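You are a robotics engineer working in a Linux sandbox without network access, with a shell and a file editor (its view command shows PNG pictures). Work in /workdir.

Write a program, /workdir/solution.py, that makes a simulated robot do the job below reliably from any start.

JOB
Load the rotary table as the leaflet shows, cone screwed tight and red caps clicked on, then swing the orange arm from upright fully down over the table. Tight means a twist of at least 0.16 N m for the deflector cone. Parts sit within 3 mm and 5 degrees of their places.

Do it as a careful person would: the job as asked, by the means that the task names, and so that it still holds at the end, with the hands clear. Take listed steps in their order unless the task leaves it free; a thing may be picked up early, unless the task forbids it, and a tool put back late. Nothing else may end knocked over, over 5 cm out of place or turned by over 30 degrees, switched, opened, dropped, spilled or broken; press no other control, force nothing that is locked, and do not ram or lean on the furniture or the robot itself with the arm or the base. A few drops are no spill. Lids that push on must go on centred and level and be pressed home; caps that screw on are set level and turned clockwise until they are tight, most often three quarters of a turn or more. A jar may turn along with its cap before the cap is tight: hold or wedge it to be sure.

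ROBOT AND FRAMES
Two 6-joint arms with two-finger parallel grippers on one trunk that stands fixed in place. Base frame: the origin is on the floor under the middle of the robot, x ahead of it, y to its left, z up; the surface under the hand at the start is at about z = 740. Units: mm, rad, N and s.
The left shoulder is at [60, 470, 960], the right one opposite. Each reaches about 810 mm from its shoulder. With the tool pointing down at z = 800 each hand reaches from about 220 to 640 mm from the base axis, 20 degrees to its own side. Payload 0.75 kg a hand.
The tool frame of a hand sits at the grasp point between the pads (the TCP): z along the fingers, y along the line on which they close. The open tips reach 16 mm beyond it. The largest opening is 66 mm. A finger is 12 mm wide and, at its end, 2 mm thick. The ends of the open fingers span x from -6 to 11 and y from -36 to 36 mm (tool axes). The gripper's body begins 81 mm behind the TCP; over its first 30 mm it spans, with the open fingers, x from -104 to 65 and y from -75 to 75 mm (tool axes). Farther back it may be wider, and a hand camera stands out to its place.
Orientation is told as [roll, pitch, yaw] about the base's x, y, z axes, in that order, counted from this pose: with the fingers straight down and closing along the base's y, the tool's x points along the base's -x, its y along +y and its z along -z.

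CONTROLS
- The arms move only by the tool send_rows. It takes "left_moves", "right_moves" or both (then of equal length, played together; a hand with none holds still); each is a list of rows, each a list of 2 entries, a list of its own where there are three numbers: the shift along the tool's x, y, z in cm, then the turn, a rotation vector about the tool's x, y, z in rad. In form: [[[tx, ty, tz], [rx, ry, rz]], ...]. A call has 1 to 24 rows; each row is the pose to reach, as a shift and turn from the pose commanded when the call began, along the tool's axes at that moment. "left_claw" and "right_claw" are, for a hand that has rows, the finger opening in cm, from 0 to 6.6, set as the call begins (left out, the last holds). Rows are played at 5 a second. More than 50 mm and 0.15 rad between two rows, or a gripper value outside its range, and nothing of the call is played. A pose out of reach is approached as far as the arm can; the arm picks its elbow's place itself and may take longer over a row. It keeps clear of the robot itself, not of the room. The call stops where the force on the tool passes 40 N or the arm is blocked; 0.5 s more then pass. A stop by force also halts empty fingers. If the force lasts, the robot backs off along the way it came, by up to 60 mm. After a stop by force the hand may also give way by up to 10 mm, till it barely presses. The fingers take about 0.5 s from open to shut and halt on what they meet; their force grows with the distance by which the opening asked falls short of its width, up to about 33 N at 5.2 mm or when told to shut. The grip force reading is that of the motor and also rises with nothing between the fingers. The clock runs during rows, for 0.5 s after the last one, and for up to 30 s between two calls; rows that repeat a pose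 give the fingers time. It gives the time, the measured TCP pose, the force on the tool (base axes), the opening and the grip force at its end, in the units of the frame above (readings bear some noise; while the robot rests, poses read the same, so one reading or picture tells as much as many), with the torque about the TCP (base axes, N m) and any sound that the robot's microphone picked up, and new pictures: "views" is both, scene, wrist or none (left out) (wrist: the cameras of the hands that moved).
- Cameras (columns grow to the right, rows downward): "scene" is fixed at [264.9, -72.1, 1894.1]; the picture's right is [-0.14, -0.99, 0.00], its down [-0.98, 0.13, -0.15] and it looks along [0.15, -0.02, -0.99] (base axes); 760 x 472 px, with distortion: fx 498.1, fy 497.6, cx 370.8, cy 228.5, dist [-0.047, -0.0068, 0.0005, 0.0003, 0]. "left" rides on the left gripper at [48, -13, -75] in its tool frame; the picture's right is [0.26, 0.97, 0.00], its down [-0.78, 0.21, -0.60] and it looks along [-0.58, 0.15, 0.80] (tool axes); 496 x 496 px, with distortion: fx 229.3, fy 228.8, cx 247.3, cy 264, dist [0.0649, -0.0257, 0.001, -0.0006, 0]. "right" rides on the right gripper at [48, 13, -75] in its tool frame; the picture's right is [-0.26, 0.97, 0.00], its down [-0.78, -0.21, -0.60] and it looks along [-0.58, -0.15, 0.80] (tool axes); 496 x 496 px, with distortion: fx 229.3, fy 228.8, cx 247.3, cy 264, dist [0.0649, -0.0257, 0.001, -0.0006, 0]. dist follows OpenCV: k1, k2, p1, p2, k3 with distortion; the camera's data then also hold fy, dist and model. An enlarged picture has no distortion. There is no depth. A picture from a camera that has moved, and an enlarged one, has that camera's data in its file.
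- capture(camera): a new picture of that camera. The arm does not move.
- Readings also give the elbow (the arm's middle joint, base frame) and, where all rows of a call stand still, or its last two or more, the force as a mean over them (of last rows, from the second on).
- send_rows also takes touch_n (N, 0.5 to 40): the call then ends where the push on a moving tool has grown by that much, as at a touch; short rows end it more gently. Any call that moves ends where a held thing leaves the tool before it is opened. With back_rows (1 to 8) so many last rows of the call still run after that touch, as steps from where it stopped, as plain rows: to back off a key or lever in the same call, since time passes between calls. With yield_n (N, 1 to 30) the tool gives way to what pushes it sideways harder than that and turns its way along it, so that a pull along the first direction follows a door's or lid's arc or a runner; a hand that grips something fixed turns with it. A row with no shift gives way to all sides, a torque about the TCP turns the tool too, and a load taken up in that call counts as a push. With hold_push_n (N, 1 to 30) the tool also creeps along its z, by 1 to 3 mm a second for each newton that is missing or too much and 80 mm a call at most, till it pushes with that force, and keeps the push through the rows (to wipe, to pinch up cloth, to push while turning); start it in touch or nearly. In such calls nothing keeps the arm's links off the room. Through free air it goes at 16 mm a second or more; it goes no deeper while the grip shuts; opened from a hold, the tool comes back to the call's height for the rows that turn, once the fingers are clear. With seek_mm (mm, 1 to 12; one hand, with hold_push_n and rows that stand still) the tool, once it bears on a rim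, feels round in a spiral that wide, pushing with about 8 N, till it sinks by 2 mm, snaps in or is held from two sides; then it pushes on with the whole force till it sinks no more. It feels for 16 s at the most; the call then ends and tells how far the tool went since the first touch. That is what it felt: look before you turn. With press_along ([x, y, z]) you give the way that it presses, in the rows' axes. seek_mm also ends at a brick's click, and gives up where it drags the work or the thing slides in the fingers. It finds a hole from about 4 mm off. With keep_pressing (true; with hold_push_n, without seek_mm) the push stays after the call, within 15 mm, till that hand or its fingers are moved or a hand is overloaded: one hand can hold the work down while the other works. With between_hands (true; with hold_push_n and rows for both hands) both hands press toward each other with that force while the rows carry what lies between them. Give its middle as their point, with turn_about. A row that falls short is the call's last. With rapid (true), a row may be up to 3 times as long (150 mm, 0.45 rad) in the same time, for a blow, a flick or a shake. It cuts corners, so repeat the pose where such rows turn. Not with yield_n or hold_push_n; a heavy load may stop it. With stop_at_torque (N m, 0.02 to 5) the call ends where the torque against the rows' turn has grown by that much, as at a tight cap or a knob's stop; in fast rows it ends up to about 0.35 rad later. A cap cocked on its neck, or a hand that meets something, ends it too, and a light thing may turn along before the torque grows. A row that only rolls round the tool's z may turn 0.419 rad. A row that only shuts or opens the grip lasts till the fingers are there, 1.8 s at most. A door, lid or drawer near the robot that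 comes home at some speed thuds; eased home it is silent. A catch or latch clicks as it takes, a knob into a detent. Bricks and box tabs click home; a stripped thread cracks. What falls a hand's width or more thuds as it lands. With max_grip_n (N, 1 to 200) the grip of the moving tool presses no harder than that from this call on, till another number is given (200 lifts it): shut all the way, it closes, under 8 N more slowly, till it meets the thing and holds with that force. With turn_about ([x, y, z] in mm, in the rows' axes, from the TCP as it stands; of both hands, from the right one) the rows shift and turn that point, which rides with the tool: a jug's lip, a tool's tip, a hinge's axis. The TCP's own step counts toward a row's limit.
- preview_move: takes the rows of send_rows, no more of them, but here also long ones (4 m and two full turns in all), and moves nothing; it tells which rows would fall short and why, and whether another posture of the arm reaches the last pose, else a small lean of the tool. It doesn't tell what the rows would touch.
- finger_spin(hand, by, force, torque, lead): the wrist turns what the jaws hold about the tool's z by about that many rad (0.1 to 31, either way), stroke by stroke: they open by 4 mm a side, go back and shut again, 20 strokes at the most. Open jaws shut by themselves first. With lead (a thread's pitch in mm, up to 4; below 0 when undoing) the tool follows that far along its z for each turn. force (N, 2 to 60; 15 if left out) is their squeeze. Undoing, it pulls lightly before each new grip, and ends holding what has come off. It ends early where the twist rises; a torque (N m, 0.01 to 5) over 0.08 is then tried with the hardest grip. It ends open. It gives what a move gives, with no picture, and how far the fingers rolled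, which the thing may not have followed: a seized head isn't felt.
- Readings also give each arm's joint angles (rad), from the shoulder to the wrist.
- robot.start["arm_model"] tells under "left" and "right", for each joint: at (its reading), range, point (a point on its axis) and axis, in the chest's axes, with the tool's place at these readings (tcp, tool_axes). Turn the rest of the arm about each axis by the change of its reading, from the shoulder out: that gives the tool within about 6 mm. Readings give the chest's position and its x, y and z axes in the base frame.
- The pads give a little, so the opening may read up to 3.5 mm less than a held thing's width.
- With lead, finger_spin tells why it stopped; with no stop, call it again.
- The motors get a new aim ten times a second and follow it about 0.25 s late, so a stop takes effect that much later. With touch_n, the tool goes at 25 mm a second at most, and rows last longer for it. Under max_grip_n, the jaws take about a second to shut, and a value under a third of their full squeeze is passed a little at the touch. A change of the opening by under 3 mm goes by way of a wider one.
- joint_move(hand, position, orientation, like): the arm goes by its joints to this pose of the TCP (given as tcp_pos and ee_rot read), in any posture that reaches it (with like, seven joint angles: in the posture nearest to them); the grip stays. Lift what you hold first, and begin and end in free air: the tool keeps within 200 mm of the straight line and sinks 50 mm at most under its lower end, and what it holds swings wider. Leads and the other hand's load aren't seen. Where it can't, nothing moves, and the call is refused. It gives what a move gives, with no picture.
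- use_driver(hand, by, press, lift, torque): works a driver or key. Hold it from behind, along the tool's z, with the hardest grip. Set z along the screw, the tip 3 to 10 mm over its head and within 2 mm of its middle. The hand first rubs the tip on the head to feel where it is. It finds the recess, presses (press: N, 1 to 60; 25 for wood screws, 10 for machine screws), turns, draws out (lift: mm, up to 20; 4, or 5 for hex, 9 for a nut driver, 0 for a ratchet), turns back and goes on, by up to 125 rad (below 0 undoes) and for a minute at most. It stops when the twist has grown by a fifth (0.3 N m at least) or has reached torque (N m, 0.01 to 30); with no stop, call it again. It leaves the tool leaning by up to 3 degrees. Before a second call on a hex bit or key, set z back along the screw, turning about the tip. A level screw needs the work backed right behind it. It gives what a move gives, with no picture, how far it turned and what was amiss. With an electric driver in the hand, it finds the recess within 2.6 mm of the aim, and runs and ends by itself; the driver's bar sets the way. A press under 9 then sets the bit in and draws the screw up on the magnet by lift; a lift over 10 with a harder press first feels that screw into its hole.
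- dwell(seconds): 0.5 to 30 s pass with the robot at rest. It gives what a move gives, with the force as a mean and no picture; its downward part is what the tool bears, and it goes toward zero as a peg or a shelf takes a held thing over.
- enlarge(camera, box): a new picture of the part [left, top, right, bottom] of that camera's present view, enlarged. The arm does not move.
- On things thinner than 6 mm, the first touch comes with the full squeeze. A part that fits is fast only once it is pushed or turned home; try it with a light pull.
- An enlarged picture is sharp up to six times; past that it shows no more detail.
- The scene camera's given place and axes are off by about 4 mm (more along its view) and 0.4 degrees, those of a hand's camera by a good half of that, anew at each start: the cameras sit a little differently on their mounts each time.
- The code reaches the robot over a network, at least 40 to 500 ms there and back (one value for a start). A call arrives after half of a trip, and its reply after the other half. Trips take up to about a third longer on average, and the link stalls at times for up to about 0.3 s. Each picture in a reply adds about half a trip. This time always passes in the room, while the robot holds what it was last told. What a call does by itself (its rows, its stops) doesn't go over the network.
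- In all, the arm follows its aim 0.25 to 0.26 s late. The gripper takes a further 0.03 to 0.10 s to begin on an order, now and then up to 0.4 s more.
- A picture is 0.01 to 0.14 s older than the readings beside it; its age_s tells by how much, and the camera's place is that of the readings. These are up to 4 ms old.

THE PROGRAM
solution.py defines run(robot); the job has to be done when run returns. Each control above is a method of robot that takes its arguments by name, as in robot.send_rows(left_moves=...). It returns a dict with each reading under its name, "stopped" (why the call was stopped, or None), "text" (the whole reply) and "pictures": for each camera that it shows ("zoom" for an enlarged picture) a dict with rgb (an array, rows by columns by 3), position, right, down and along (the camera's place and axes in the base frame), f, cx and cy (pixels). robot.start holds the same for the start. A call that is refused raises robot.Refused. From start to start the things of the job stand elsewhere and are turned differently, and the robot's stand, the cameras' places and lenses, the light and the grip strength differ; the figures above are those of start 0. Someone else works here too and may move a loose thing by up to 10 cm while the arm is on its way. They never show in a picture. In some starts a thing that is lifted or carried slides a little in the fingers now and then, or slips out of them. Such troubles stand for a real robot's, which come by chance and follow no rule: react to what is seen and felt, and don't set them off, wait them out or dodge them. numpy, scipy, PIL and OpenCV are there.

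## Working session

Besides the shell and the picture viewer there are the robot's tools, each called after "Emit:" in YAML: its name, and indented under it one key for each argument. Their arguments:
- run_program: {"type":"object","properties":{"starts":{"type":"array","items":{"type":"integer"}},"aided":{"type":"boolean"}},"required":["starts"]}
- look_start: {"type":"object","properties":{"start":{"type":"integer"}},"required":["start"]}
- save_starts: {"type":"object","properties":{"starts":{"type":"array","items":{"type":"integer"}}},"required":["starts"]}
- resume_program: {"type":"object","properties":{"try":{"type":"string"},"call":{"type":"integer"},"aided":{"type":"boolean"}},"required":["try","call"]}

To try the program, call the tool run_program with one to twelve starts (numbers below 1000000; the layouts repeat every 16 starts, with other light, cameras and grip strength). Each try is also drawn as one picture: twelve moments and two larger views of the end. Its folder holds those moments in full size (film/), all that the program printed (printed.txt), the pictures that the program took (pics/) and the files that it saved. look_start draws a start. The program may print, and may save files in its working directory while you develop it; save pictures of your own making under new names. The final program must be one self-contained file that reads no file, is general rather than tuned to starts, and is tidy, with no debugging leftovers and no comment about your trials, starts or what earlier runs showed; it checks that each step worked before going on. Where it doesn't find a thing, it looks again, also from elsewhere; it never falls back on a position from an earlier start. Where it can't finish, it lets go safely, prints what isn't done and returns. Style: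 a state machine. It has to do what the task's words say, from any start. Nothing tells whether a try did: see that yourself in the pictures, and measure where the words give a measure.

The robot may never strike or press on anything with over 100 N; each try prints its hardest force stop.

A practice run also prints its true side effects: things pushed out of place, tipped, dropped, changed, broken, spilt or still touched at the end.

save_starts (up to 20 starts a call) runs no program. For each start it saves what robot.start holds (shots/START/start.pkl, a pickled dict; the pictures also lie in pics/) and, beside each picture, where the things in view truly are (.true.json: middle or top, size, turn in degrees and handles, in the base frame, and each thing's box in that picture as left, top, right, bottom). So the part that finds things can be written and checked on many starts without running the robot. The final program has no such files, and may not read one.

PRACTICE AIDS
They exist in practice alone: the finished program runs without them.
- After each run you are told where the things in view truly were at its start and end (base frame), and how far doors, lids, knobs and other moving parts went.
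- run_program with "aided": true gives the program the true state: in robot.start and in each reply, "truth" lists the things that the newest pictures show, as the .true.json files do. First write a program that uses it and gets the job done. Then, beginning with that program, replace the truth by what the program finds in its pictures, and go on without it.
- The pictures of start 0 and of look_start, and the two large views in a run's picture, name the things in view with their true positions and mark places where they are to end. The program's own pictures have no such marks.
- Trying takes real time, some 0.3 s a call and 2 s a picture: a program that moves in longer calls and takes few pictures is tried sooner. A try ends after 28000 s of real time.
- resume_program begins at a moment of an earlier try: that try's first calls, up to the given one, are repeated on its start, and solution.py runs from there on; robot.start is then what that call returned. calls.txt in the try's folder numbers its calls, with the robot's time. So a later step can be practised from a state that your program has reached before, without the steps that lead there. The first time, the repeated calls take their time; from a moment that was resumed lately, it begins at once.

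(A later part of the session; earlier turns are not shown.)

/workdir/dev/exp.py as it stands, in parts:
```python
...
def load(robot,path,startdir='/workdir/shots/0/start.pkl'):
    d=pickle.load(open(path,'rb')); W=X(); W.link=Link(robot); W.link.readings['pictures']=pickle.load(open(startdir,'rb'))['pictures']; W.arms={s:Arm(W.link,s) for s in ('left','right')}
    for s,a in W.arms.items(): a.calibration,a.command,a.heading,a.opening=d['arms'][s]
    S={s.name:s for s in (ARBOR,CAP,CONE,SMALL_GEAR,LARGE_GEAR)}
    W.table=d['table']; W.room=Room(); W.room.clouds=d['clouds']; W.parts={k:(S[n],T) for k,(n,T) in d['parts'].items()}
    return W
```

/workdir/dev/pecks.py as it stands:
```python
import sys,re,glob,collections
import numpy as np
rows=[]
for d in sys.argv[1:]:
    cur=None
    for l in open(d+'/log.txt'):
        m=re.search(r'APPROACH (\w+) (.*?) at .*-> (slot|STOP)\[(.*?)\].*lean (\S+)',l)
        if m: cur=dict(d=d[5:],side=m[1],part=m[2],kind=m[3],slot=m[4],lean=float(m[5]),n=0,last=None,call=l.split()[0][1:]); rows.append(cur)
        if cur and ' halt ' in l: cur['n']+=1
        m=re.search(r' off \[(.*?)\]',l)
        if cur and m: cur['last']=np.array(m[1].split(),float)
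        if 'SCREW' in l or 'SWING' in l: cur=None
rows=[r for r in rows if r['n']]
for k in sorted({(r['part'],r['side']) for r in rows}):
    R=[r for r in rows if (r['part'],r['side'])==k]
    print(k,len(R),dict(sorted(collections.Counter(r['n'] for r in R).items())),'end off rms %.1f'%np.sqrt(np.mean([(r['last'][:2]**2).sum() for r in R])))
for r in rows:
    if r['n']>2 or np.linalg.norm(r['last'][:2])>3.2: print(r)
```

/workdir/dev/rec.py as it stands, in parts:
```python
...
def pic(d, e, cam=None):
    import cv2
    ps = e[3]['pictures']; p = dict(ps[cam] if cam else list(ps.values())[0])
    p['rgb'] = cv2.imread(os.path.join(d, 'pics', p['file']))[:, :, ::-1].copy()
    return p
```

Emit:
run_program:
  starts: [8,15,10,7]

```text
start 8: the program ran to its end; ended at 873 s after 485 calls; force stops 0; side effects: none; picture: runs/025_start8/film.png
truly, at the start (base frame, mm): arbor middle [306.0, -78.0, 768.0], turned -108.0 degrees; large gear middle [291.0, -501.0, 748.0], turned 144.0 degrees; arbor middle [572.0, 240.0, 772.0], turned -17.0 degrees; small gear middle [390.0, -414.0, 752.0], turned 117.0 degrees; arbor middle [368.0, 142.0, 777.0], turned 81.0 degrees; large gear middle [556.0, -627.0, 748.0], turned -69.0 degrees; arbor middle [413.0, 33.0, 750.0], turned -118.0 degrees; small gear middle [299.0, -199.0, 748.0], turned 134.0 degrees; arbor middle [293.0, -123.0, 768.0], turned 161.0 degrees; large gear middle [700.0, -324.0, 748.0], turned 171.0 degrees; arbor middle [616.0, 294.0, 768.0], turned 129.0 degrees; small gear middle [682.0, -451.0, 748.0], turned -128.0 degrees; mask cap middle [291.0, 94.0, 750.0], turned 49.0 degrees; mask cap middle [438.0, 299.0, 750.0], turned -56.0 degrees; mask cap middle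 [548.0, 293.0, 750.0], turned 59.0 degrees; mask cap middle [295.0, 166.0, 750.0], turned -34.0 degrees
truly, at the end (base frame, mm): arbor middle [455.0, -198.0, 817.0], turned -138.0 degrees; large gear middle [387.0, -81.0, 822.0], turned -156.0 degrees; arbor middle [522.0, -81.0, 817.0], turned 39.0 degrees; small gear middle [455.0, -42.0, 822.0], turned -49.0 degrees; arbor middle [455.0, -42.0, 817.0], turned -71.0 degrees; large gear middle [455.0, -198.0, 822.0], turned -24.0 degrees; arbor middle [522.0, -159.0, 817.0], turned 18.0 degrees; small gear middle [388.0, -159.0, 822.0], turned 131.0 degrees; arbor middle [387.0, -159.0, 817.0], turned 146.0 degrees; large gear middle [522.0, -81.0, 822.0], turned -174.0 degrees; arbor middle [387.0, -81.0, 817.0], turned 93.0 degrees; small gear middle [522.0, -159.0, 822.0], turned -143.0 degrees; mask cap middle [455.0, -198.0, 841.0], turned -11.0 degrees; mask cap middle [387.0, -81.0, 841.0], turned 131.0 degrees; mask cap middle [522.0, -159.0, 841.0], turned -63.0 degrees; mask cap middle [522.0, -81.0, 841.0], turned -81.0 degrees
The table is loaded and the orange arm is down.

start 15: the program ran to its end; ended at 1284 s after 575 calls; force stops 0; side effects: none; picture: runs/025_start15/film.png
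truly, at the start (base frame, mm): arbor middle [493.0, 35.0, 754.0], turned 76.0 degrees; large gear middle [606.0, -489.0, 748.0], turned -73.0 degrees; arbor middle [485.0, -171.0, 768.0], turned -33.0 degrees; small gear middle [667.0, -326.0, 748.0], turned -168.0 degrees; arbor middle [466.0, -38.0, 768.0], turned 53.0 degrees; large gear middle [300.0, -684.0, 748.0], turned 1.0 degrees; arbor middle [292.0, -198.0, 768.0], turned 94.0 degrees; small gear middle [465.0, -625.0, 752.0], turned -89.0 degrees; arbor middle [584.0, -255.0, 768.0], turned 98.0 degrees; large gear middle [590.0, -639.0, 748.0], turned -118.0 degrees; arbor middle [520.0, 84.0, 768.0], turned 175.0 degrees; small gear middle [301.0, -407.0, 748.0], turned 17.0 degrees; mask cap middle [392.0, 82.0, 750.0], turned 143.0 degrees; mask cap middle [631.0, 119.0, 750.0], turned 76.0 degrees; mask cap middle [568.0, 9.0, 754.0], turned -85.0 degrees; mask cap middle [573.0, -94.0, 754.0], turned -139.0 degrees
truly, at the end (base frame, mm): arbor middle [455.0, -242.0, 817.0], turned 131.0 degrees; large gear middle [454.0, -398.0, 822.0], turned -52.0 degrees; arbor middle [387.0, -359.0, 817.0], turned -46.0 degrees; small gear middle [387.0, -359.0, 822.0], turned 139.0 degrees; arbor middle [523.0, -359.0, 817.0], turned -6.0 degrees; large gear middle [522.0, -281.0, 822.0], turned -158.0 degrees; arbor middle [455.0, -398.0, 817.0], turned 67.0 degrees; small gear middle [455.0, -242.0, 822.0], turned -47.0 degrees; large gear middle [387.0, -281.0, 822.0], turned -67.0 degrees; arbor middle [522.0, -281.0, 817.0], turned 52.0 degrees; small gear middle [523.0, -359.0, 822.0], turned -167.0 degrees; mask cap middle [522.0, -281.0, 841.0], turned 97.0 degrees; mask cap middle [455.0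, -242.0, 841.0], turned 120.0 degrees; mask cap middle [387.0, -359.0, 841.0], turned 96.0 degrees; mask cap middle [523.0, -359.0, 841.0], turned 177.0 degrees; mask cap middle [455.0, -398.0, 841.0], turned -138.0 degrees
pick: stopped in row 6 (right hand): the held thing left the tool; the commanded pose is now the measured one
The table is loaded and the orange arm is down.

start 10: the program ran to its end; ended at 1043 s after 623 calls; force stops 0; side effects: none; picture: runs/025_start10/film.png
truly, at the start (base frame, mm): arbor middle [448.0, 66.0, 768.0], turned 156.0 degrees; large gear middle [648.0, -264.0, 748.0], turned -156.0 degrees; arbor middle [309.0, -58.0, 768.0], turned 126.0 degrees; small gear middle [463.0, -526.0, 752.0], turned -145.0 degrees; arbor middle [461.0, 304.0, 768.0], turned -83.0 degrees; large gear middle [685.0, -485.0, 748.0], turned -122.0 degrees; arbor middle [637.0, -50.0, 768.0], turned 166.0 degrees; small gear middle [549.0, -446.0, 748.0], turned 28.0 degrees; arbor middle [287.0, 94.0, 768.0], turned 68.0 degrees; large gear middle [288.0, -340.0, 748.0], turned 1.0 degrees; arbor middle [416.0, 196.0, 750.0], turned 59.0 degrees; small gear middle [664.0, -376.0, 748.0], turned 102.0 degrees; mask cap middle [644.0, 222.0, 750.0], turned -119.0 degrees; mask cap middle [433.0, 257.0, 750.0], turned 53.0 degrees; mask cap middle [287.0, 13.0, 750.0], turned 163.0 degrees; mask cap middle [523.0, 265.0, 750.0], turned 140.0 degrees
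truly, at the end (base frame, mm): arbor middle [522.0, -209.0, 817.0], turned -157.0 degrees; large gear middle [387.0, -130.0, 822.0], turned -154.0 degrees; small gear middle [387.0, -209.0, 822.0], turned -93.0 degrees; arbor middle [455.0, -92.0, 817.0], turned 35.0 degrees; large gear middle [523.0, -132.0, 822.0], turned -98.0 degrees; arbor middle [387.0, -209.0, 817.0], turned -163.0 degrees; small gear middle [455.0, -92.0, 822.0], turned 71.0 degrees; large gear middle [454.0, -248.0, 822.0], turned -7.0 degrees; small gear middle [522.0, -209.0, 822.0], turned 73.0 degrees; mask cap middle [455.0, -92.0, 841.0], turned -120.0 degrees; mask cap middle [387.0, -131.0, 841.0], turned 174.0 degrees; mask cap middle [455.0, -248.0, 841.0], turned 118.0 degrees; mask cap middle [387.0, -209.0, 841.0], turned 50.0 degrees; mask cap middle [522.0, -209.0, 841.0], turned -25.0 degrees; mask cap middle [523.0, -131.0, 841.0], turned -39.0 degrees; deflector cone middle [455.0, -170.0, 817.0], turned -11.0 degrees
place: the cap did not go home
place: the cap did not go home
place: the cap did not go home
place: the cap did not go home
place: the cap did not go home
place: the cap did not go home
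place: the cap did not go home
The table is loaded and the orange arm is down.

start 7: the program ran to its end; ended at 1099 s after 600 calls; force stops 0; side effects: none; picture: runs/025_start7/film.png
truly, at the start (base frame, mm): arbor middle [294.0, 140.0, 768.0], turned 97.0 degrees; large gear middle [287.0, -210.0, 748.0], turned 78.0 degrees; arbor middle [446.0, 144.0, 768.0], turned 144.0 degrees; small gear middle [551.0, -651.0, 748.0], turned 8.0 degrees; arbor middle [549.0, -29.0, 768.0], turned -117.0 degrees; large gear middle [655.0, -376.0, 748.0], turned 63.0 degrees; arbor middle [635.0, 96.0, 768.0], turned 92.0 degrees; small gear middle [656.0, -260.0, 748.0], turned 50.0 degrees; arbor middle [502.0, 115.0, 772.0], turned -58.0 degrees; large gear middle [414.0, -560.0, 752.0], turned 113.0 degrees; arbor middle [516.0, 25.0, 772.0], turned 125.0 degrees; small gear middle [559.0, -501.0, 748.0], turned -103.0 degrees; mask cap middle [324.0, 196.0, 750.0], turned 94.0 degrees; mask cap middle [507.0, 254.0, 750.0], turned 46.0 degrees; mask cap middle [651.0, 174.0, 750.0], turned -61.0 degrees; mask cap middle [439.0, 226.0, 750.0], turned 166.0 degrees
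truly, at the end (base frame, mm): arbor middle [388.0, -209.0, 817.0], turned -100.0 degrees; large gear middle [454.0, -248.0, 822.0], turned 67.0 degrees; small gear middle [387.0, -209.0, 822.0], turned 76.0 degrees; arbor middle [455.0, -248.0, 817.0], turned 19.0 degrees; large gear middle [522.0, -131.0, 822.0], turned 80.0 degrees; arbor middle [455.0, -92.0, 817.0], turned 63.0 degrees; small gear middle [522.0, -209.0, 822.0], turned -21.0 degrees; arbor middle [522.0, -131.0, 817.0], turned -149.0 degrees; large gear middle [387.0, -131.0, 822.0], turned -127.0 degrees; arbor middle [523.0, -209.0, 817.0], turned -176.0 degrees; small gear middle [455.0, -92.0, 822.0], turned -55.0 degrees; mask cap middle [523.0, -209.0, 841.0], turned 1.0 degrees; mask cap middle [522.0, -131.0, 841.0], turned 15.0 degrees; mask cap middle [387.0, -131.0, 841.0], turned -106.0 degrees; mask cap middle [388.0, -209.0, 841.0], turned 134.0 degrees; mask cap middle [455.0, -92.0, 841.0], turned -39.0 degrees
place: the cap did not go home
place: the cap did not go home
place: the cap did not go home
place: the cap did not go home
The table is loaded and the orange arm is down.
```

```bash
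cd /workdir; cat /tmp/b.txt; python3 dev/pecks.py runs/025_*; for s in 10; do grep -v ' there ' runs/025_start$s/log.txt | sed -n '/APPROACH.* cap at.*slot/,$p' | grep -E 'APPROACH|in hand|halt| off |!!|on slot|offset' | sed 's/  */ /g' | cut -c1-130; done
```

```text
PUSH left cap [150.  64.] by [-20.   2.] merit 10.8 
PUSH left cap [200.  70.] by [13. 29.] merit 6.8 
PUSH left cap [213.  99.] by [ 8. 31.] merit 7.6 
PUSH left cap [221. 130.] by [-30. -11.] merit 8.6 
PUSH left cap [191. 119.] by [-6. 31.] merit 9.9 
9 [ 451. -121.] t 609 worst 174.8 PUSH left cap [150.  64.] by [-20.   2.] merit 10.8  Lca~[-150.   30.]:-1.6T2.9 PUSH left cap [200.  70.] by [13. 29.] merit 6.8  PUSH left cap [213.  99.] by [ 8. 31.] merit 7.6  PUSH left cap [221. 130.] by [-30. -11.] merit 8.6  PUSH left cap [191. 119.] by [-6. 31.] merit 9.9  co:1.5 ar:0.3 Lar:2.6 Lar:2.8 Lar:4.1l0.85 Lar:4.3l0.70 ar:8.7l0.85 la:0.2 sm:0.4 la:0.9 sm:2.2 sm:1.7 la:4.9l-0.00 ca:0.8 ca:1.3 Lca:4.0 Lca:4.3l0.55 Lca:9.3l0.85 Lca~[-150.   70.]:13.6l0.30 ca:3.1
PUSH right cap [153.  74.] by [-8. 31.] merit 13.8 
PUSH right cap [145. 105.] by [-16.  -1.] merit 6.7 
0 [ 506. -168.] t 273 worst 118.2 PUSH right cap [153.  74.] by [-8. 31.] merit 13.8  PUSH right cap [145. 105.] by [-16.  -1.] merit 6.7  ca~[ -10. -230.]:-0.8T2.2 co:6.2l0.70 ar:0.1 ar:0.5 ar:1.3 ar:1.4 Lar:4.4l0.70 Lar:7.1l-0.85 sm:0.5 la:0.5 la:1.9 sm:2.2 sm:2.3 la:5.6l0.70 ca:0.8 ca:1.2 Lca:5.7l0.85 Lca:6.4l0.70 ca:13.5l0.85 Lca~[-150.  130.]:13.3l0.30 ca:2.4
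('arbor', 'left') 7 {1: 7} end off rms 1.2
('arbor', 'right') 17 {1: 17} end off rms 0.9
('cap', 'left') 11 {1: 7, 2: 1, 12: 3} end off rms 3.7
('cap', 'right') 15 {1: 14, 2: 1} end off rms 1.9
('cone', 'right') 4 {1: 4} end off rms 0.6
('large gear', 'right') 12 {1: 12} end off rms 0.8
('small gear', 'right') 12 {1: 12} end off rms 0.9
{'d': '025_start10', 'side': 'left', 'part': 'cap', 'kind': 'slot', 'slot': '-0. 78. 43.', 'lean': 0.55, 'n': 2, 'last': array([-1.95,  3.43,  0.37]), 'call': '369'}
{'d': '025_start10', 'side': 'left', 'part': 'cap', 'kind': 'slot', 'slot': '67. 39. 43.', 'lean': 1.0, 'n': 12, 'last': array([ 0.06,  1.1 , 14.46]), 'call': '404'}
{'d': '025_start10', 'side': 'left', 'part': 'cap', 'kind': 'slot', 'slot': '67. 39. 43.', 'lean': 1.0, 'n': 12, 'last': array([-2.98,  3.09, -0.38]), 'call': '553'}
{'d': '025_start7', 'side': 'left', 'part': 'cap', 'kind': 'slot', 'slot': '-1. 78. 43.', 'lean': 0.7, 'n': 1, 'last': array([-2.92,  2.78,  0.6 ]), 'call': '341'}
{'d': '025_start7', 'side': 'left', 'part': 'cap', 'kind': 'slot', 'slot': '-68.  39.  43.', 'lean': 0.55, 'n': 1, 'last': array([-2.  ,  3.09,  0.56]), 'call': '381'}
{'d': '025_start7', 'side': 'right', 'part': 'cap', 'kind': 'slot', 'slot': ' 68. -39.  43.', 'lean': 0.7, 'n': 1, 'last': array([-4.87,  0.49, -0.46]), 'call': '398'}
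{'d': '025_start7', 'side': 'left', 'part': 'cap', 'kind': 'slot', 'slot': '-67. -39.  43.', 'lean': 0.85, 'n': 1, 'last': array([-3.84,  4.07,  0.24]), 'call': '418'}
{'d': '025_start7', 'side': 'left', 'part': 'cap', 'kind': 'slot', 'slot': '67. 39. 43.', 'lean': 1.0, 'n': 12, 'last': array([ 0.09,  0.77, 15.65]), 'call': '459'}
{'d': '025_start8', 'side': 'left', 'part': 'cap', 'kind': 'slot', 'slot': '-67.  39.  43.', 'lean': 0.55, 'n': 1, 'last': array([-2.2 ,  3.67,  0.84]), 'call': '382'}
{'d': '025_start8', 'side': 'left', 'part': 'cap', 'kind': 'slot', 'slot': '-68. -39.  43.', 'lean': 0.7, 'n': 1, 'last': array([-1.48,  3.35,  0.67]), 'call': '420'}
[352 624] APPROACH right cap at [-168. 182. -38.] tilt 0 -> slot[ 0. -78. 43.] cost 0.9 room 10.0 lean -0.00
[361 642] in hand cap score 0.44 at [ 1.8 -78.1 93. ] moved [-0.43 -0.05 -0.31] turn 0.1 tilt 0.3 zoom 3.0
[361 642] offset [-0.14 -0.39 -0.52] share 0.78 n 73
[362 644] halt [-0.07 -0.55 17.87] [0. 0. 0.]
[363 645] off [-1.43 -0.42 6.35] [-1.3, 0.3, 1.0] 20.2
[365 648] off [-0.02 0.22 0.2 ] [3.0, -1.7, 16.9] 20.2
[369 652] offset [-0.08 -0.21 -0.15] share 0.90 n 40
[369 652] on slot cap score 0.52 at [ 0. -78.3 52.4] moved [-0.17 -0.07 -0.47] turn 0.1 tilt 0.1 zoom 4.7
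[369 652] APPROACH left cap at [188. 392. -38.] tilt 0 -> slot[-0. 78. 43.] cost 5.2 room 23.4 lean 0.55
[378 672] in hand cap score 0.41 at [-1.2 77.8 95.2] moved [-0.8 0.04 -0.73] turn 0.8 tilt 1.1 zoom 2.1
[378 672] offset [ 0.08 -0.36 -0.1 ] share 0.74 n 170
[379 674] halt [-0.4 -0.61 19.68] [0. 0. 0.]
[380 676] off [ 0.82 -0.96 13. ] [4.0, -4.0, 9.4] 19.9
[381 677] halt [-0.34 0.61 12.58] [-0.5 0.5 0. ]
[382 678] off [-1.82 1.87 5.17] [-2.1, 3.9, 1.0] 19.9
[384 681] off [-1.95 3.43 0.37] [7.7, -8.9, 18.9] 19.9
[388 685] offset [ 0.31 -0.12 0.2 ] share 0.71 n 75
[388 685] on slot cap score 0.55 at [ 0.1 77.9 53.2] moved [0.1 0.04 0.03] turn 1.4 tilt 1.4 zoom 2.7
[388 685] APPROACH left cap at [-23. 427. -38.] tilt 0 -> slot[-68. 39. 43.] cost 5.4 room 26.8 lean 0.55
[396 704] in hand cap score 0.39 at [-69. 39.7 93.7] moved [ 0.73 0.05 -0.96] turn 0.2 tilt 0.3 zoom 2.1
[396 704] offset [-0.03 -0.14 -0.35] share 0.79 n 212
[397 705] halt [-0.52 0.73 19.71] [0. 0. 0.]
[398 707] off [-0.96 2.15 6.5 ] [1.3, -2.5, 1.8] 19.8
[400 710] off [-1.38 2.87 0.4 ] [6.1, -9.2, 18.0] 19.7
[404 714] offset [0.19 0.09 0.11] share 0.88 n 100
[404 714] on slot cap score 0.58 at [-67.6 39. 52.9] moved [-0.1 0.17 -0.16] turn 1.5 tilt 1.5 zoom 2.7
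[404 714] APPROACH left cap at [ 67. 435. -38.] tilt 0 -> slot[67. 39. 43.] cost 9.7 room 8.5 lean 1.00
[434 749] in hand cap score 0.32 at [63.5 41.6 91.9] moved [ 1.36 0.02 -2.39] turn 2.2 tilt 2.2 zoom 2.0
[434 749] offset [-0.25 -0.21 -0.03] share 0.75 n 87
[435 751] halt [-0.86 -0.69 18.41] [0. 0. 0.]
[436 752] off [ 0.38 -1.27 15.71] [0.5, -2.7, 6.1] 19.8
[437 754] halt [ 0.21 0.39 15.71] [0. 0.5 0. ]
[438 755] off [ 1.01 -0.64 15.53] [-2.7, 5.0, 8.2] 19.8
[440 757] halt [ 0.31 0.15 19.25] [-0.5 0.5 0. ]
[441 760] off [ 0.36 -0.72 15.4 ] [-2.0, 5.3, 7.9] 19.8
[441 760] !! place: the cap did not go home
[443 761] in hand cap score 0.27 at [65.5 37.9 93.6] moved [-0.11 -0.82 -0.03] turn 0.1 tilt 0.2 zoom 2.0
[443 761] in hand cap score 0.28 at [65.3 38.1 93.8] moved [-0.2 -0.81 -0.4 ] turn 1.6 tilt 1.7 zoom 2.0
[443 761] offset [ 0.27 -0.25 0.15] share 0.74 n 79
[446 765] halt [ 1.24 2. 18.8 ] [-0.5 1. 0. ]
[447 767] off [ 1.68 0.74 15.37] [0.1, 2.6, 8.6] 19.8
[448 768] halt [-0.96 1.58 15.44] [-1. 1. 0.]
[449 769] off [-1.39 0.06 13.82] [-1.6, 1.3, 6.5] 19.8
[452 773] halt [ 1.95 2.02 21.75] [-0.5 1.5 0. ]
[453 775] off [ 2.19 1.5 15.34] [1.3, -0.4, 8.7] 19.8
[453 775] !! place: the cap did not go home
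[455 776] in hand cap score 0.26 at [67.3 38.7 94.1] moved [ 0.01 -0.01 -0.04] turn 0.1 tilt 0.2 zoom 2.0
[455 776] in hand cap score 0.40 at [67.8 39.4 94.1] moved [ 0.06 0.83 -0.14] turn 0.1 tilt 0.3 zoom 2.0
[455 776] offset [ 0.11 -0.18 0.26] share 0.74 n 77
[457 779] halt [-0.94 0.73 18.56] [-1. 1.5 0. ]
[458 780] off [-1.14 1.35 13.49] [-2.9, 5.0, 7.8] 19.8
[460 783] halt [-0.65 -1.05 19.07] [-1.5 -1. 0. ]
[461 785] off [ 0.25 -0.67 15.15] [-1.0, 2.0, 9.9] 19.8
[464 788] halt [-0.62 1.93 19.21] [-0.5 2. 0. ]
[465 790] off [-0.83 1.75 13.44] [-4.7, 8.2, 7.4] 19.8
[465 790] !! place: the cap did not go home
[467 792] in hand cap score 0.26 at [67.2 37.6 94. ] moved [-0.04 -0.83 0.05] turn 0.2 tilt 0.2 zoom 2.0
[467 792] in hand cap score 0.32 at [67.8 38.2 94.1] moved [-0.04 0.02 0.04] turn 0.0 tilt 0.2 zoom 2.0
[467 792] offset [ 0.38 -0.25 0.02] share 0.74 n 75
[468 794] halt [-1.11 -2.46 19. ] [-1.5 -1.5 0. ]
[469 796] off [-0.74 -3.56 15.67] [1.9, -4.1, 8.4] 19.8
[470 797] halt [-2.21 -1.86 15.37] [-2. -1. 0.]
[471 799] off [-2.01 -2.05 15.35] [0.2, 0.7, 8.0] 19.8
[472 800] halt [ 0.09 1.81 15.11] [0. 2. 0.]
[473 801] off [ 0.06 1.1 14.46] [-4.0, 5.1, 8.3] 19.8
[473 801] !! place: the cap did not go home
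[488 816] in hand cap score 0.33 at [-154.4 89. 1.7] moved [-0.02 -0.75 0.13] turn 0.1 tilt 0.2 zoom 3.0
[494 824] APPROACH right cap at [-149. 88. -37.] tilt 0 -> slot[-67. -39. 43.] cost 1.4 room 10.9 lean -0.00
[509 847] in hand cap score 0.47 at [-65.4 -39.8 94.3] moved [-0.93 -0.1 -1.07] turn 0.6 tilt 0.5 zoom 3.0
[509 847] offset [-0.24 0.24 -0.26] share 0.75 n 108
[510 849] halt [ 0.9 0.49 18.04] [0. 0. 0.]
[511 850] off [ 0.02 -0.01 8.79] [0.1, 0.9, 1.8] 19.9
[513 853] off [0.51 0.38 0.29] [1.8, -0.1, 18.9] 19.9
[517 857] offset [ 0.08 0.39 -0.41] share 0.64 n 35
[517 857] on slot cap score 0.54 at [-67.7 -39.1 52.5] moved [-0.33 -0.25 -0.08] turn 0.3 tilt 0.3 zoom 4.7
[517 857] APPROACH left cap at [ 57. 312. -34.] tilt 0 -> STOP[-150. 90. -48.] cost 10.6 room 17.8 lean 0.30
[526 877] in hand cap score 0.40 at [-153.7 88.2 2.1] moved [-0.11 0.04 0.14] turn 0.5 tilt 0.5 zoom 3.0
[532 885] APPROACH right cap at [-150. 91. -38.] tilt 0 -> slot[ 68. -39. 43.] cost 2.6 room 9.1 lean -0.00
[545 910] in hand cap score 0.41 at [ 66.7 -40.8 92.1] moved [-0.38 -0.12 -0.1 ] turn 0.3 tilt 0.3 zoom 3.0
[545 910] offset [-0.16 -0.28 -0.27] share 0.70 n 89
[546 912] halt [-0.83 0.35 19.3 ] [0. 0. 0.]
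[547 914] off [-0.87 -0.32 7.81] [-0.8, -0.1, -0.1] 19.5
[549 916] off [-0.46 -0.02 -0.35] [2.7, 0.5, 18.7] 19.5
[553 920] offset [-0.72 -0.2 0.15] share 0.51 n 22
[553 920] on slot cap score 0.50 at [ 66.8 -39.2 52.6] moved [-0.86 -0.39 -0.4 ] turn 0.3 tilt 0.3 zoom 4.5
[553 920] APPROACH left cap at [136. 186. -34.] tilt 0 -> slot[67. 39. 43.] cost 20.8 room 2.1 lean 1.00
[564 948] in hand cap score 0.38 at [65.6 41.3 93.8] moved [ 0.73 -0.02 -2.84] turn 2.5 tilt 2.5 zoom 2.1
[564 948] offset [ 0.14 -0.17 -0.02] share 0.75 n 80
[565 950] halt [-0.8 -0.7 18. ] [0. 0. 0.]
[566 952] off [-0.08 -2.07 15.43] [0.9, -2.5, 8.0] 19.9
[569 955] halt [-0.62 0.36 18.35] [0. 0.5 0. ]
[570 956] off [ 0.75 0.24 15.51] [0.9, -2.0, 8.2] 19.9
[571 958] halt [-0.98 0.78 14.26] [-0.5 0.5 0. ]
[572 959] off [-0.35 0.23 13.85] [-3.0, 3.7, 6.9] 19.9
[572 959] !! place: the cap did not go home
[574 960] in hand cap score 0.26 at [67.2 37.6 93.1] moved [-0.06 -0.85 -0.29] turn 0.1 tilt 0.3 zoom 2.1
[574 960] in hand cap score 0.27 at [67.3 37.6 93.1] moved [-0.09 -0.82 -0.23] turn 0.1 tilt 0.3 zoom 2.1
[574 960] offset [ 0.12 -0.19 0.11] share 0.69 n 68
[575 962] halt [-1.68 0.4 18.48] [-1. 0.5 0. ]
[576 964] off [-1.2 -0.76 14.4 ] [-1.9, 0.8, 6.0] 19.9
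[577 965] halt [ 0.51 1.49 17.15] [0.5 1. 0. ]
[578 967] off [-0.52 0.43 14.34] [-3.7, 5.2, 8.7] 19.9
[580 969] halt [ 0.83 0.51 18.1 ] [1.5 0.5 0. ]
[581 970] off [ 1.52 0. 15.47] [-0.9, 1.5, 6.7] 19.9
[581 970] !! place: the cap did not go home
[583 972] in hand cap score 0.26 at [68.7 40. 95. ] moved [-0. -0.02 -0.18] turn 0.2 tilt 0.4 zoom 2.1
[583 972] in hand cap score 0.27 at [68.7 40. 95. ] moved [-0.03 -0.01 -0.14] turn 0.2 tilt 0.4 zoom 2.1
[583 972] offset [ 0.27 -0.28 0.19] share 0.72 n 68
[584 974] halt [ 0.39 2.76 18.94] [0. 2. 0.]
[585 976] off [ 1.09 1.93 15.39] [-2.1, 3.6, 8.8] 19.9
[588 979] halt [ 0.03 2.38 18.64] [-1.5 1.5 0. ]
[589 981] off [ 0.18 1.59 15.22] [-0.2, -0.2, 6.5] 19.9
[592 984] halt [-2.13 0.84 15.86] [-2. 0.5 0. ]
[593 986] off [-1.58 0.09 13.68] [-0.7, 0.3, 7.7] 19.9
[593 986] !! place: the cap did not go home
[595 987] in hand cap score 0.26 at [67.8 38.1 93.3] moved [-0. -0.01 -0.15] turn 0.1 tilt 0.3 zoom 2.1
[595 987] in hand cap score 0.38 at [68.3 38.9 93.3] moved [ 0.09 0.87 -0.28] turn 0.3 tilt 0.4 zoom 2.1
[595 987] offset [ 0.22 -0.44 0.2 ] share 0.72 n 70
[598 991] halt [ 0.89 -1.53 19.88] [ 1.5 -1.5 0. ]
[599 993] off [ 3.09 -2.47 15.24] [1.3, -3.8, 8.6] 19.9
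[601 996] halt [ 0.33 -1. 19.14] [ 1. -1.5 0. ]
[602 998] off [ 1.31 -2.25 15.21] [-2.1, 4.8, 7.2] 19.9
[603 999] halt [-1.84 2.17 13.09] [-2. 1.5 0. ]
[604 1000] off [-2.44 2.68 4.18] [-0.1, 0.2, 1.4] 19.9
[606 1003] off [-2.98 3.09 -0.38] [6.3, -10.5, 17.8] 19.7
[610 1007] offset [ 0. -0. 0.] share 0.00 n 0
[610 1007] on slot cap score 0.51 at [67.8 38.9 53.5] moved [ 0.34 -0.35 0.47] turn 0.1 tilt 0.1 zoom 2.6
[623 1043] !! The table is loaded and the orange arm is down.
```

```bash
cd /workdir/runs/025_start10 && python3 - <<'E'
import cv2,numpy as np
ims=[cv2.imread('ov/%s.jpg'%n) for n in ('0434_inhand','0434_offset','0396_inhand','0610_onslot')]
print([i.shape for i in ims])
ims=[cv2.resize(i,(600,600)) for i in ims]
cv2.imwrite('/tmp/v.png',np.vstack([np.hstack(ims[:2]),np.hstack(ims[2:])]))
E
```

```text
[(496, 496, 3), (496, 496, 3), (496, 496, 3), (496, 496, 3)]
```

View /tmp/v.png

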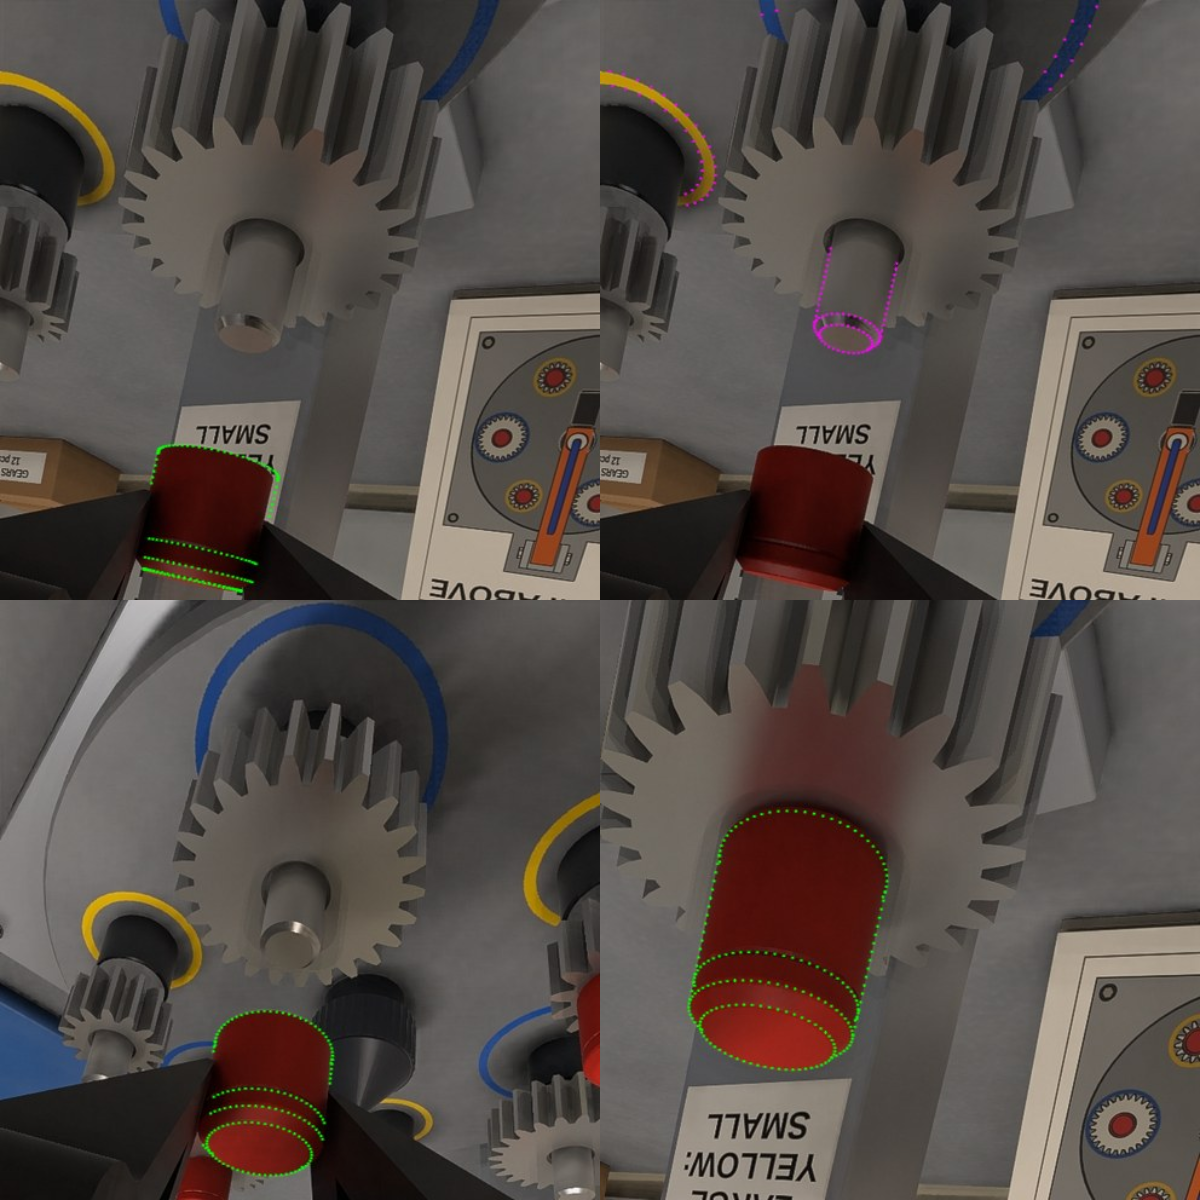

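```bash
cd /workdir && cat dev/lib.py dev/rec.py; sed -n '/^class Edges/,$p' src/20_edges.py; ls runs/025_start10/pics | sed -n 1,6p
```

```text
"""Dev: loads all source parts and the hooks into one namespace."""
import glob, sys
sys.path.insert(0,'/workdir/dev')
for _f in sorted(glob.glob('/workdir/src/*.py'))+['/workdir/dev/hooks.py']:
    exec(compile(open(_f).read(), _f, 'exec'))
import rec, lib as _lib
def rpose(r,side): return pose(Rotation.from_euler('xyz',r[side+'_ee_rot']).as_matrix()@DOWN, r[side+'_tcp_pos'])
def rq(r,side): return np.delete(r[side+'_joint angles'],2)*JOINT_SIGN[side]
class Replay:
    """Offline robot: answers picture calls with the next recorded picture."""
    class Refused(Exception): pass
    def __init__(s,d,n): s.d=d; s.R=rec.load(d); s.n=n
    def __getattr__(s,name):
        def call(**kw):
            while True:
                s.n+=1; e=s.R[s.n]
                if e[1]==name or {e[1],name}=={'capture','enlarge'}: break
            r=dict(e[3]); r['pictures']={c:rec.pic(s.d,e,c) for c in r['pictures']}
            if r['pictures']: p=list(r['pictures'].values())[0]; r['pictures']={k:p for k in ('zoom','left','right','scene')}
            return r
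        return call
def snap(d,n,name=''):
    f=sorted(glob.glob('%s/snap/%04d_*%s.pkl'%(d,n,name)))[-1]; job,state=undump(f,Replay(d,n)); _lib._S['job']=job; return job
"""Dev only: wraps the robot, records every call and reply."""
import pickle, time, os
class Rec:
    def __init__(s, robot):
        s.r = robot; s.start = robot.start; s.Refused = robot.Refused; s.n = 0
        s.f = open('rec.pkl', 'wb'); s.t0 = time.time()
        s._dump('start', {}, robot.start)
    def _dump(s, name, kw, rep):
        d = {k: v for k, v in rep.items() if k != 'pictures'}
        d['pictures'] = {c: {k: v for k, v in p.items() if k != 'rgb'} for c, p in rep.get('pictures', {}).items()}
        files = sorted(os.listdir('pics')) if d['pictures'] else []
        for c in d['pictures']:
            m = [f for f in files if f.endswith('_%s.png' % c)]
            d['pictures'][c]['file'] = max(m, key=lambda f: int(f.split('_')[0])) if m else None
        pickle.dump((s.n, name, kw, d, time.time() - s.t0), s.f); s.f.flush()
    def __getattr__(s, name):
        fn = getattr(s.r, name)
        def call(**kw):
            rep = fn(**kw); s.n += 1
            s._dump(name, kw, rep)
            return rep
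        return call
def load(d):
    out = []
    with open(os.path.join(d, 'rec.pkl'), 'rb') as f:
        while True:
            try: out.append(pickle.load(f))
            except Exception: break
    return out
def pic(d, e, cam=None):
    import cv2
    ps = e[3]['pictures']; p = dict(ps[cam] if cam else list(ps.values())[0])
    p['rgb'] = cv2.imread(os.path.join(d, 'pics', p['file']))[:, :, ::-1].copy()
    return p
class Edges:
    """Points on a thing's edges, each with a tangent, a layer to look in and a sense.

    Sense 1 says that the layer rises towards the side given by `across`; 0 leaves it open.
    """

    def __init__(self, points, tangents, across=None, sense=0, layer="tone", weight=1.0):
        count = len(points)
        self.points, self.tangents = np.asarray(points, float), np.asarray(tangents, float)
        self.across = np.zeros((count, 3)) if across is None else np.asarray(across, float)
        self.sense = np.broadcast_to(sense, count)
        self.layer = np.broadcast_to(layer, count)
        self.weight = np.broadcast_to(weight, count)

    def fields(self):
        return self.points, self.tangents, self.across, self.sense, self.layer, self.weight

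    def only(self, keep):
        return Edges(*(field[keep] for field in self.fields()))

    def moved(self, t):
        turn = t[:3, :3].T
        return Edges(apply(t, self.points), self.tangents @ turn, self.across @ turn,
                     self.sense, self.layer, self.weight)

    @staticmethod
    def join(items):
        return Edges(*(np.concatenate(f) for f in zip(*(item.fields() for item in items))))


def rim(radius, z, step, **look):
    points = circle(radius, z, max(12, int(2 * np.pi * radius / step)))
    outward = unit(points * [1, 1, 0])
    return Edges(points, np.cross(UP, outward), outward, **look)


def line(a, b, step, across=(0, 0, 0), **look):
    a, b = np.asarray(a, float), np.asarray(b, float)
    count = max(1, int(round(np.linalg.norm(b - a) / step)))
    points = a + (np.arange(count)[:, None] + 0.5) / count * (b - a)
    return Edges(points, np.tile(unit(b - a), (count, 1)), np.tile(across, (count, 1)), **look)


def in_picture(view, edges, placed, hulls=(), margin=3):
    """The edges that the camera sees, in its axes, with their pixels and normals."""
    edges = edges.moved(placed)
    pixels = view.pixels(edges.points)
    keep = view.inside(pixels, margin) & (edges.points[:, 2] > 10)
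    for hull in hulls:
        keep &= ~hull.hides(np.zeros(3), edges.points, 0.8)
    edges, pixels = edges.only(keep), pixels[keep]
    tangents = view.pixels(edges.points + 0.1 * edges.tangents) - pixels
    stretch = 10 * np.linalg.norm(tangents, axis=1) * edges.points[:, 2] / view.focal[0]
    edges.weight = edges.weight * np.minimum(stretch + 0.05, 1)
    normals = unit(tangents)[:, ::-1] * [1, -1]
    side = ((view.pixels(edges.points + 0.1 * edges.across) - pixels) * normals).sum(1)
    return edges, pixels, normals * np.where(side < 0, -1, 1)[:, None]


def find_edges(view, edges, pixels, normals, reach):
    """For each edge point, the offset along its normal to the picture's edge, and its contrast."""
    steps = np.arange(-reach - 1.5, reach + 1.6, 0.5)
    spots = pixels[:, None] + steps[None, :, None] * normals[:, None]
    along = (normals[:, ::-1] * [1, -1])[:, None]
    slope = np.zeros((len(pixels), len(steps) - 4))
    for name in set(edges.layer):
        rows = edges.layer == name
        profile = sum(sample(view.layer(name), spots[rows] + k * along[rows]) for k in (-1, 0, 1)) / 3
        change = (profile[:, 4:] - profile[:, :-4]) / 2
        sense = edges.sense[rows, None]
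        if change.ndim == 3:
            signed = change.mean(2) * sense
            change = np.where(signed >= 0, np.sqrt((change ** 2).mean(2)), signed)
        else:
            change = np.where(sense == 0, np.abs(change), change * sense)
        slope[rows] = change
    before, here, after = slope[:, :-2], slope[:, 1:-1], slope[:, 2:]
    where = steps[3:-3]
    peaks = np.where((here >= before) & (here > after), np.maximum(here, 0), 0)
    best = (np.sqrt(peaks) * np.exp(-0.5 * (where / (0.8 * reach)) ** 2)).argmax(1)
    pick = np.arange(len(best)), best
    bend = np.minimum(before[pick] - 2 * here[pick] + after[pick], -1e-6)
    return where[best] + np.clip(0.25 * (before[pick] - after[pick]) / bend, -0.3, 0.3), peaks[pick]


class Fit:
    """A thing's pose in the camera's axes, and how well the picture bears it out."""

    def __init__(self, placed, share=0.0, count=0, spread=None):
        self.placed, self.share, self.count = placed, share, count
        self.spread = np.eye(6) * 1e6 if spread is None else spread


def fit_edges(view, outline, placed, sigma, reaches, hulls=(), prior=None):
    """Moves a pose until the edges outline(eye) lie on those of the picture.

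    sigma tells how far the pose may be from the prior: three shifts and three turns, in its axes.
    """
    prior = placed if prior is None else prior
    stiffness = np.diag(1 / np.asarray(sigma, float) ** 2)
    for reach in reaches:
        edges, pixels, normals = in_picture(view, outline(inverse(placed)[:3, 3]), placed, hulls)
        if len(pixels) < 12:
            return Fit(placed)
        offset, contrast = find_edges(view, edges, pixels, normals, reach)
        trust = edges.weight * contrast ** 2 / (contrast ** 2 + 1.0)
        axes, arms = prior[:3, :3].T, edges.points - placed[:3, 3]
        motions = [np.broadcast_to(a, arms.shape) for a in axes] + [np.cross(a, arms) for a in axes]
        slopes = np.stack([((view.pixels(edges.points + 1e-3 * m) - pixels) * normals).sum(1)
                           for m in motions], 1) * 1e3
        away = np.r_[axes @ (placed[:3, 3] - prior[:3, 3]), axes @ rotvec(placed[:3, :3] @ axes)]
        step, noise = np.zeros(6), max(0.5, 0.25 * reach)
        for scale in (2.5, 1.5, 1.0, 1.0):
            weight = trust / (1 + ((offset - slopes @ step) / (scale * noise)) ** 2) ** 2 / noise ** 2
            weight = weight * min(0.5, 60 / len(weight))
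            normal = slopes.T @ (slopes * weight[:, None]) + stiffness
            step = np.linalg.solve(normal, slopes.T @ (weight * offset) - stiffness @ away)
        placed = pose(rot(step[3:] @ axes) @ placed[:3, :3], placed[:3, 3] + step[:3] @ axes)
    agree = trust * np.exp(-0.5 * ((offset - slopes @ step) / 0.7) ** 2)
    return Fit(placed, agree.sum() / edges.weight.sum(), agree.sum(), np.linalg.inv(normal))


def doubled(normals):
    return np.c_[normals[:, 0] ** 2 - normals[:, 1] ** 2, 2 * normals[:, 0] * normals[:, 1]]


def slide(view, outline, start, span, grain, hulls=(), count=1, axes=np.eye(3)[:2]):
    """Slides a thing along two axes, up to span from a world pose; its best places as (score, pose).

    grain is the size in mm of the finest detail that is heeded.
    """
    placed = inverse(view.eye) @ start
    edges, pixels, normals = in_picture(view, outline(inverse(placed)[:3, 3]), placed, hulls, -150)
    if len(pixels) < 12:
        return []
    anchor = edges.points.mean(0)
    shrink = max(1, int(round(grain * view.focal[0] / anchor[2])))
    slants = view.free_slants(shrink)
    level = np.array([view.pixels(anchor + axis) for axis in axes @ view.eye[:3, :3]]) - view.pixels(anchor)
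    reach = np.minimum(np.ceil(span * np.abs(level).sum(0) / shrink), 400).astype(int) + 1
    cells = np.round((pixels + 0.5) / shrink - 0.5).astype(int)
    low, size = cells.min(0), np.ptp(cells, axis=0) + 1
    kernel = np.zeros((size[1], size[0], 2), np.float32)
    np.add.at(kernel, tuple((cells - low).T[::-1]), doubled(normals) * (edges.weight / edges.weight.sum())[:, None])
    window = cv2.warpAffine(slants, np.c_[np.eye(2), reach - low], (size + 2 * reach).tolist(), flags=cv2.INTER_NEAREST)
    score = cv2.matchTemplate(window, kernel, cv2.TM_CCORR)
    rows, columns = np.nonzero((score >= cv2.dilate(score, np.ones((5, 5)))) & (score > 0.05))
    shifts = (np.c_[columns, rows] - reach) * shrink @ np.linalg.inv(level)
    values = score[rows, columns] * (np.abs(shifts).max(1, initial=0) <= span)
    return [(values[k], shifted(start, shifts[k] @ axes)) for k in np.argsort(-values)[:count] if values[k] > 0]


def support(view, outline, placed, grain, hulls=()):
    """How well the picture's edges run along those of a thing at a world pose, from 0 to 1.

    Edges of all directions and on all sides have to agree. None where too little of the thing is in sight.
    """
    placed = inverse(view.eye) @ placed
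    whole = outline(inverse(placed)[:3, 3])
    edges, pixels, normals = in_picture(view, whole, placed, hulls)
    if len(pixels) < 12:
        return None
    weights = edges.weight * sample(view.free, pixels[None])[0]
    share = len(pixels) / len(whole.points) * weights.sum() / edges.weight.sum()
    if share < 0.25:
        return None
    shrink = max(1, int(round(grain * view.focal[0] / edges.points[:, 2].mean())))
    slants = sample(view.slants(shrink), ((pixels + 0.5) / shrink - 0.5)[None])[0]
    directions = doubled(normals)
    _, cell = np.unique(np.round(pixels / (2 * shrink)) @ [1, 4096], return_inverse=True)
    weights = weights / np.maximum(np.bincount(cell, weights)[cell], 1.5)
    weights = weights / np.sqrt(np.maximum(directions @ directions.T, 0) ** 2 @ weights + 1e-6)
    agreement, compass = (slants * directions).sum(1) * weights, circle(1, 0, 8)[:, :2].T
    groups = (np.ones((len(pixels), 1)), np.maximum(directions @ compass, 0),
              1.0 * ((pixels - np.average(pixels, 0, weights)) @ compass > 0))
    return np.mean([(agreement @ group / (weights @ group + 1e-6)).min() for group in groups]) * share ** 0.3
000_left.json
000_left.png
000_right.json
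000_right.png
000_scene.json
000_scene.png
```

```bash
cd /workdir/dev && cat > t35.py <<'E'
from lib import *
d='/workdir/runs/025_start10'; R=rec.load(d); ims=[]
for n,(x,y,w) in ((434,(95,345,150)),(610,(60,160,240)),(396,(140,330,160)),(361,(120,250,240))):
    p=rec.pic(d,R[n])['rgb'][:,:,::-1]; c=p[y:y+w,x:x+w].astype(float); c=255*(c/255)**.6
    ims.append(cv2.resize(c.astype(np.uint8),(600,600),interpolation=cv2.INTER_CUBIC))
cv2.imwrite('/tmp/v.png',np.vstack([np.hstack(ims[:2]),np.hstack(ims[2:])]))
E
python3 t35.py
```

```text
(no output)
```

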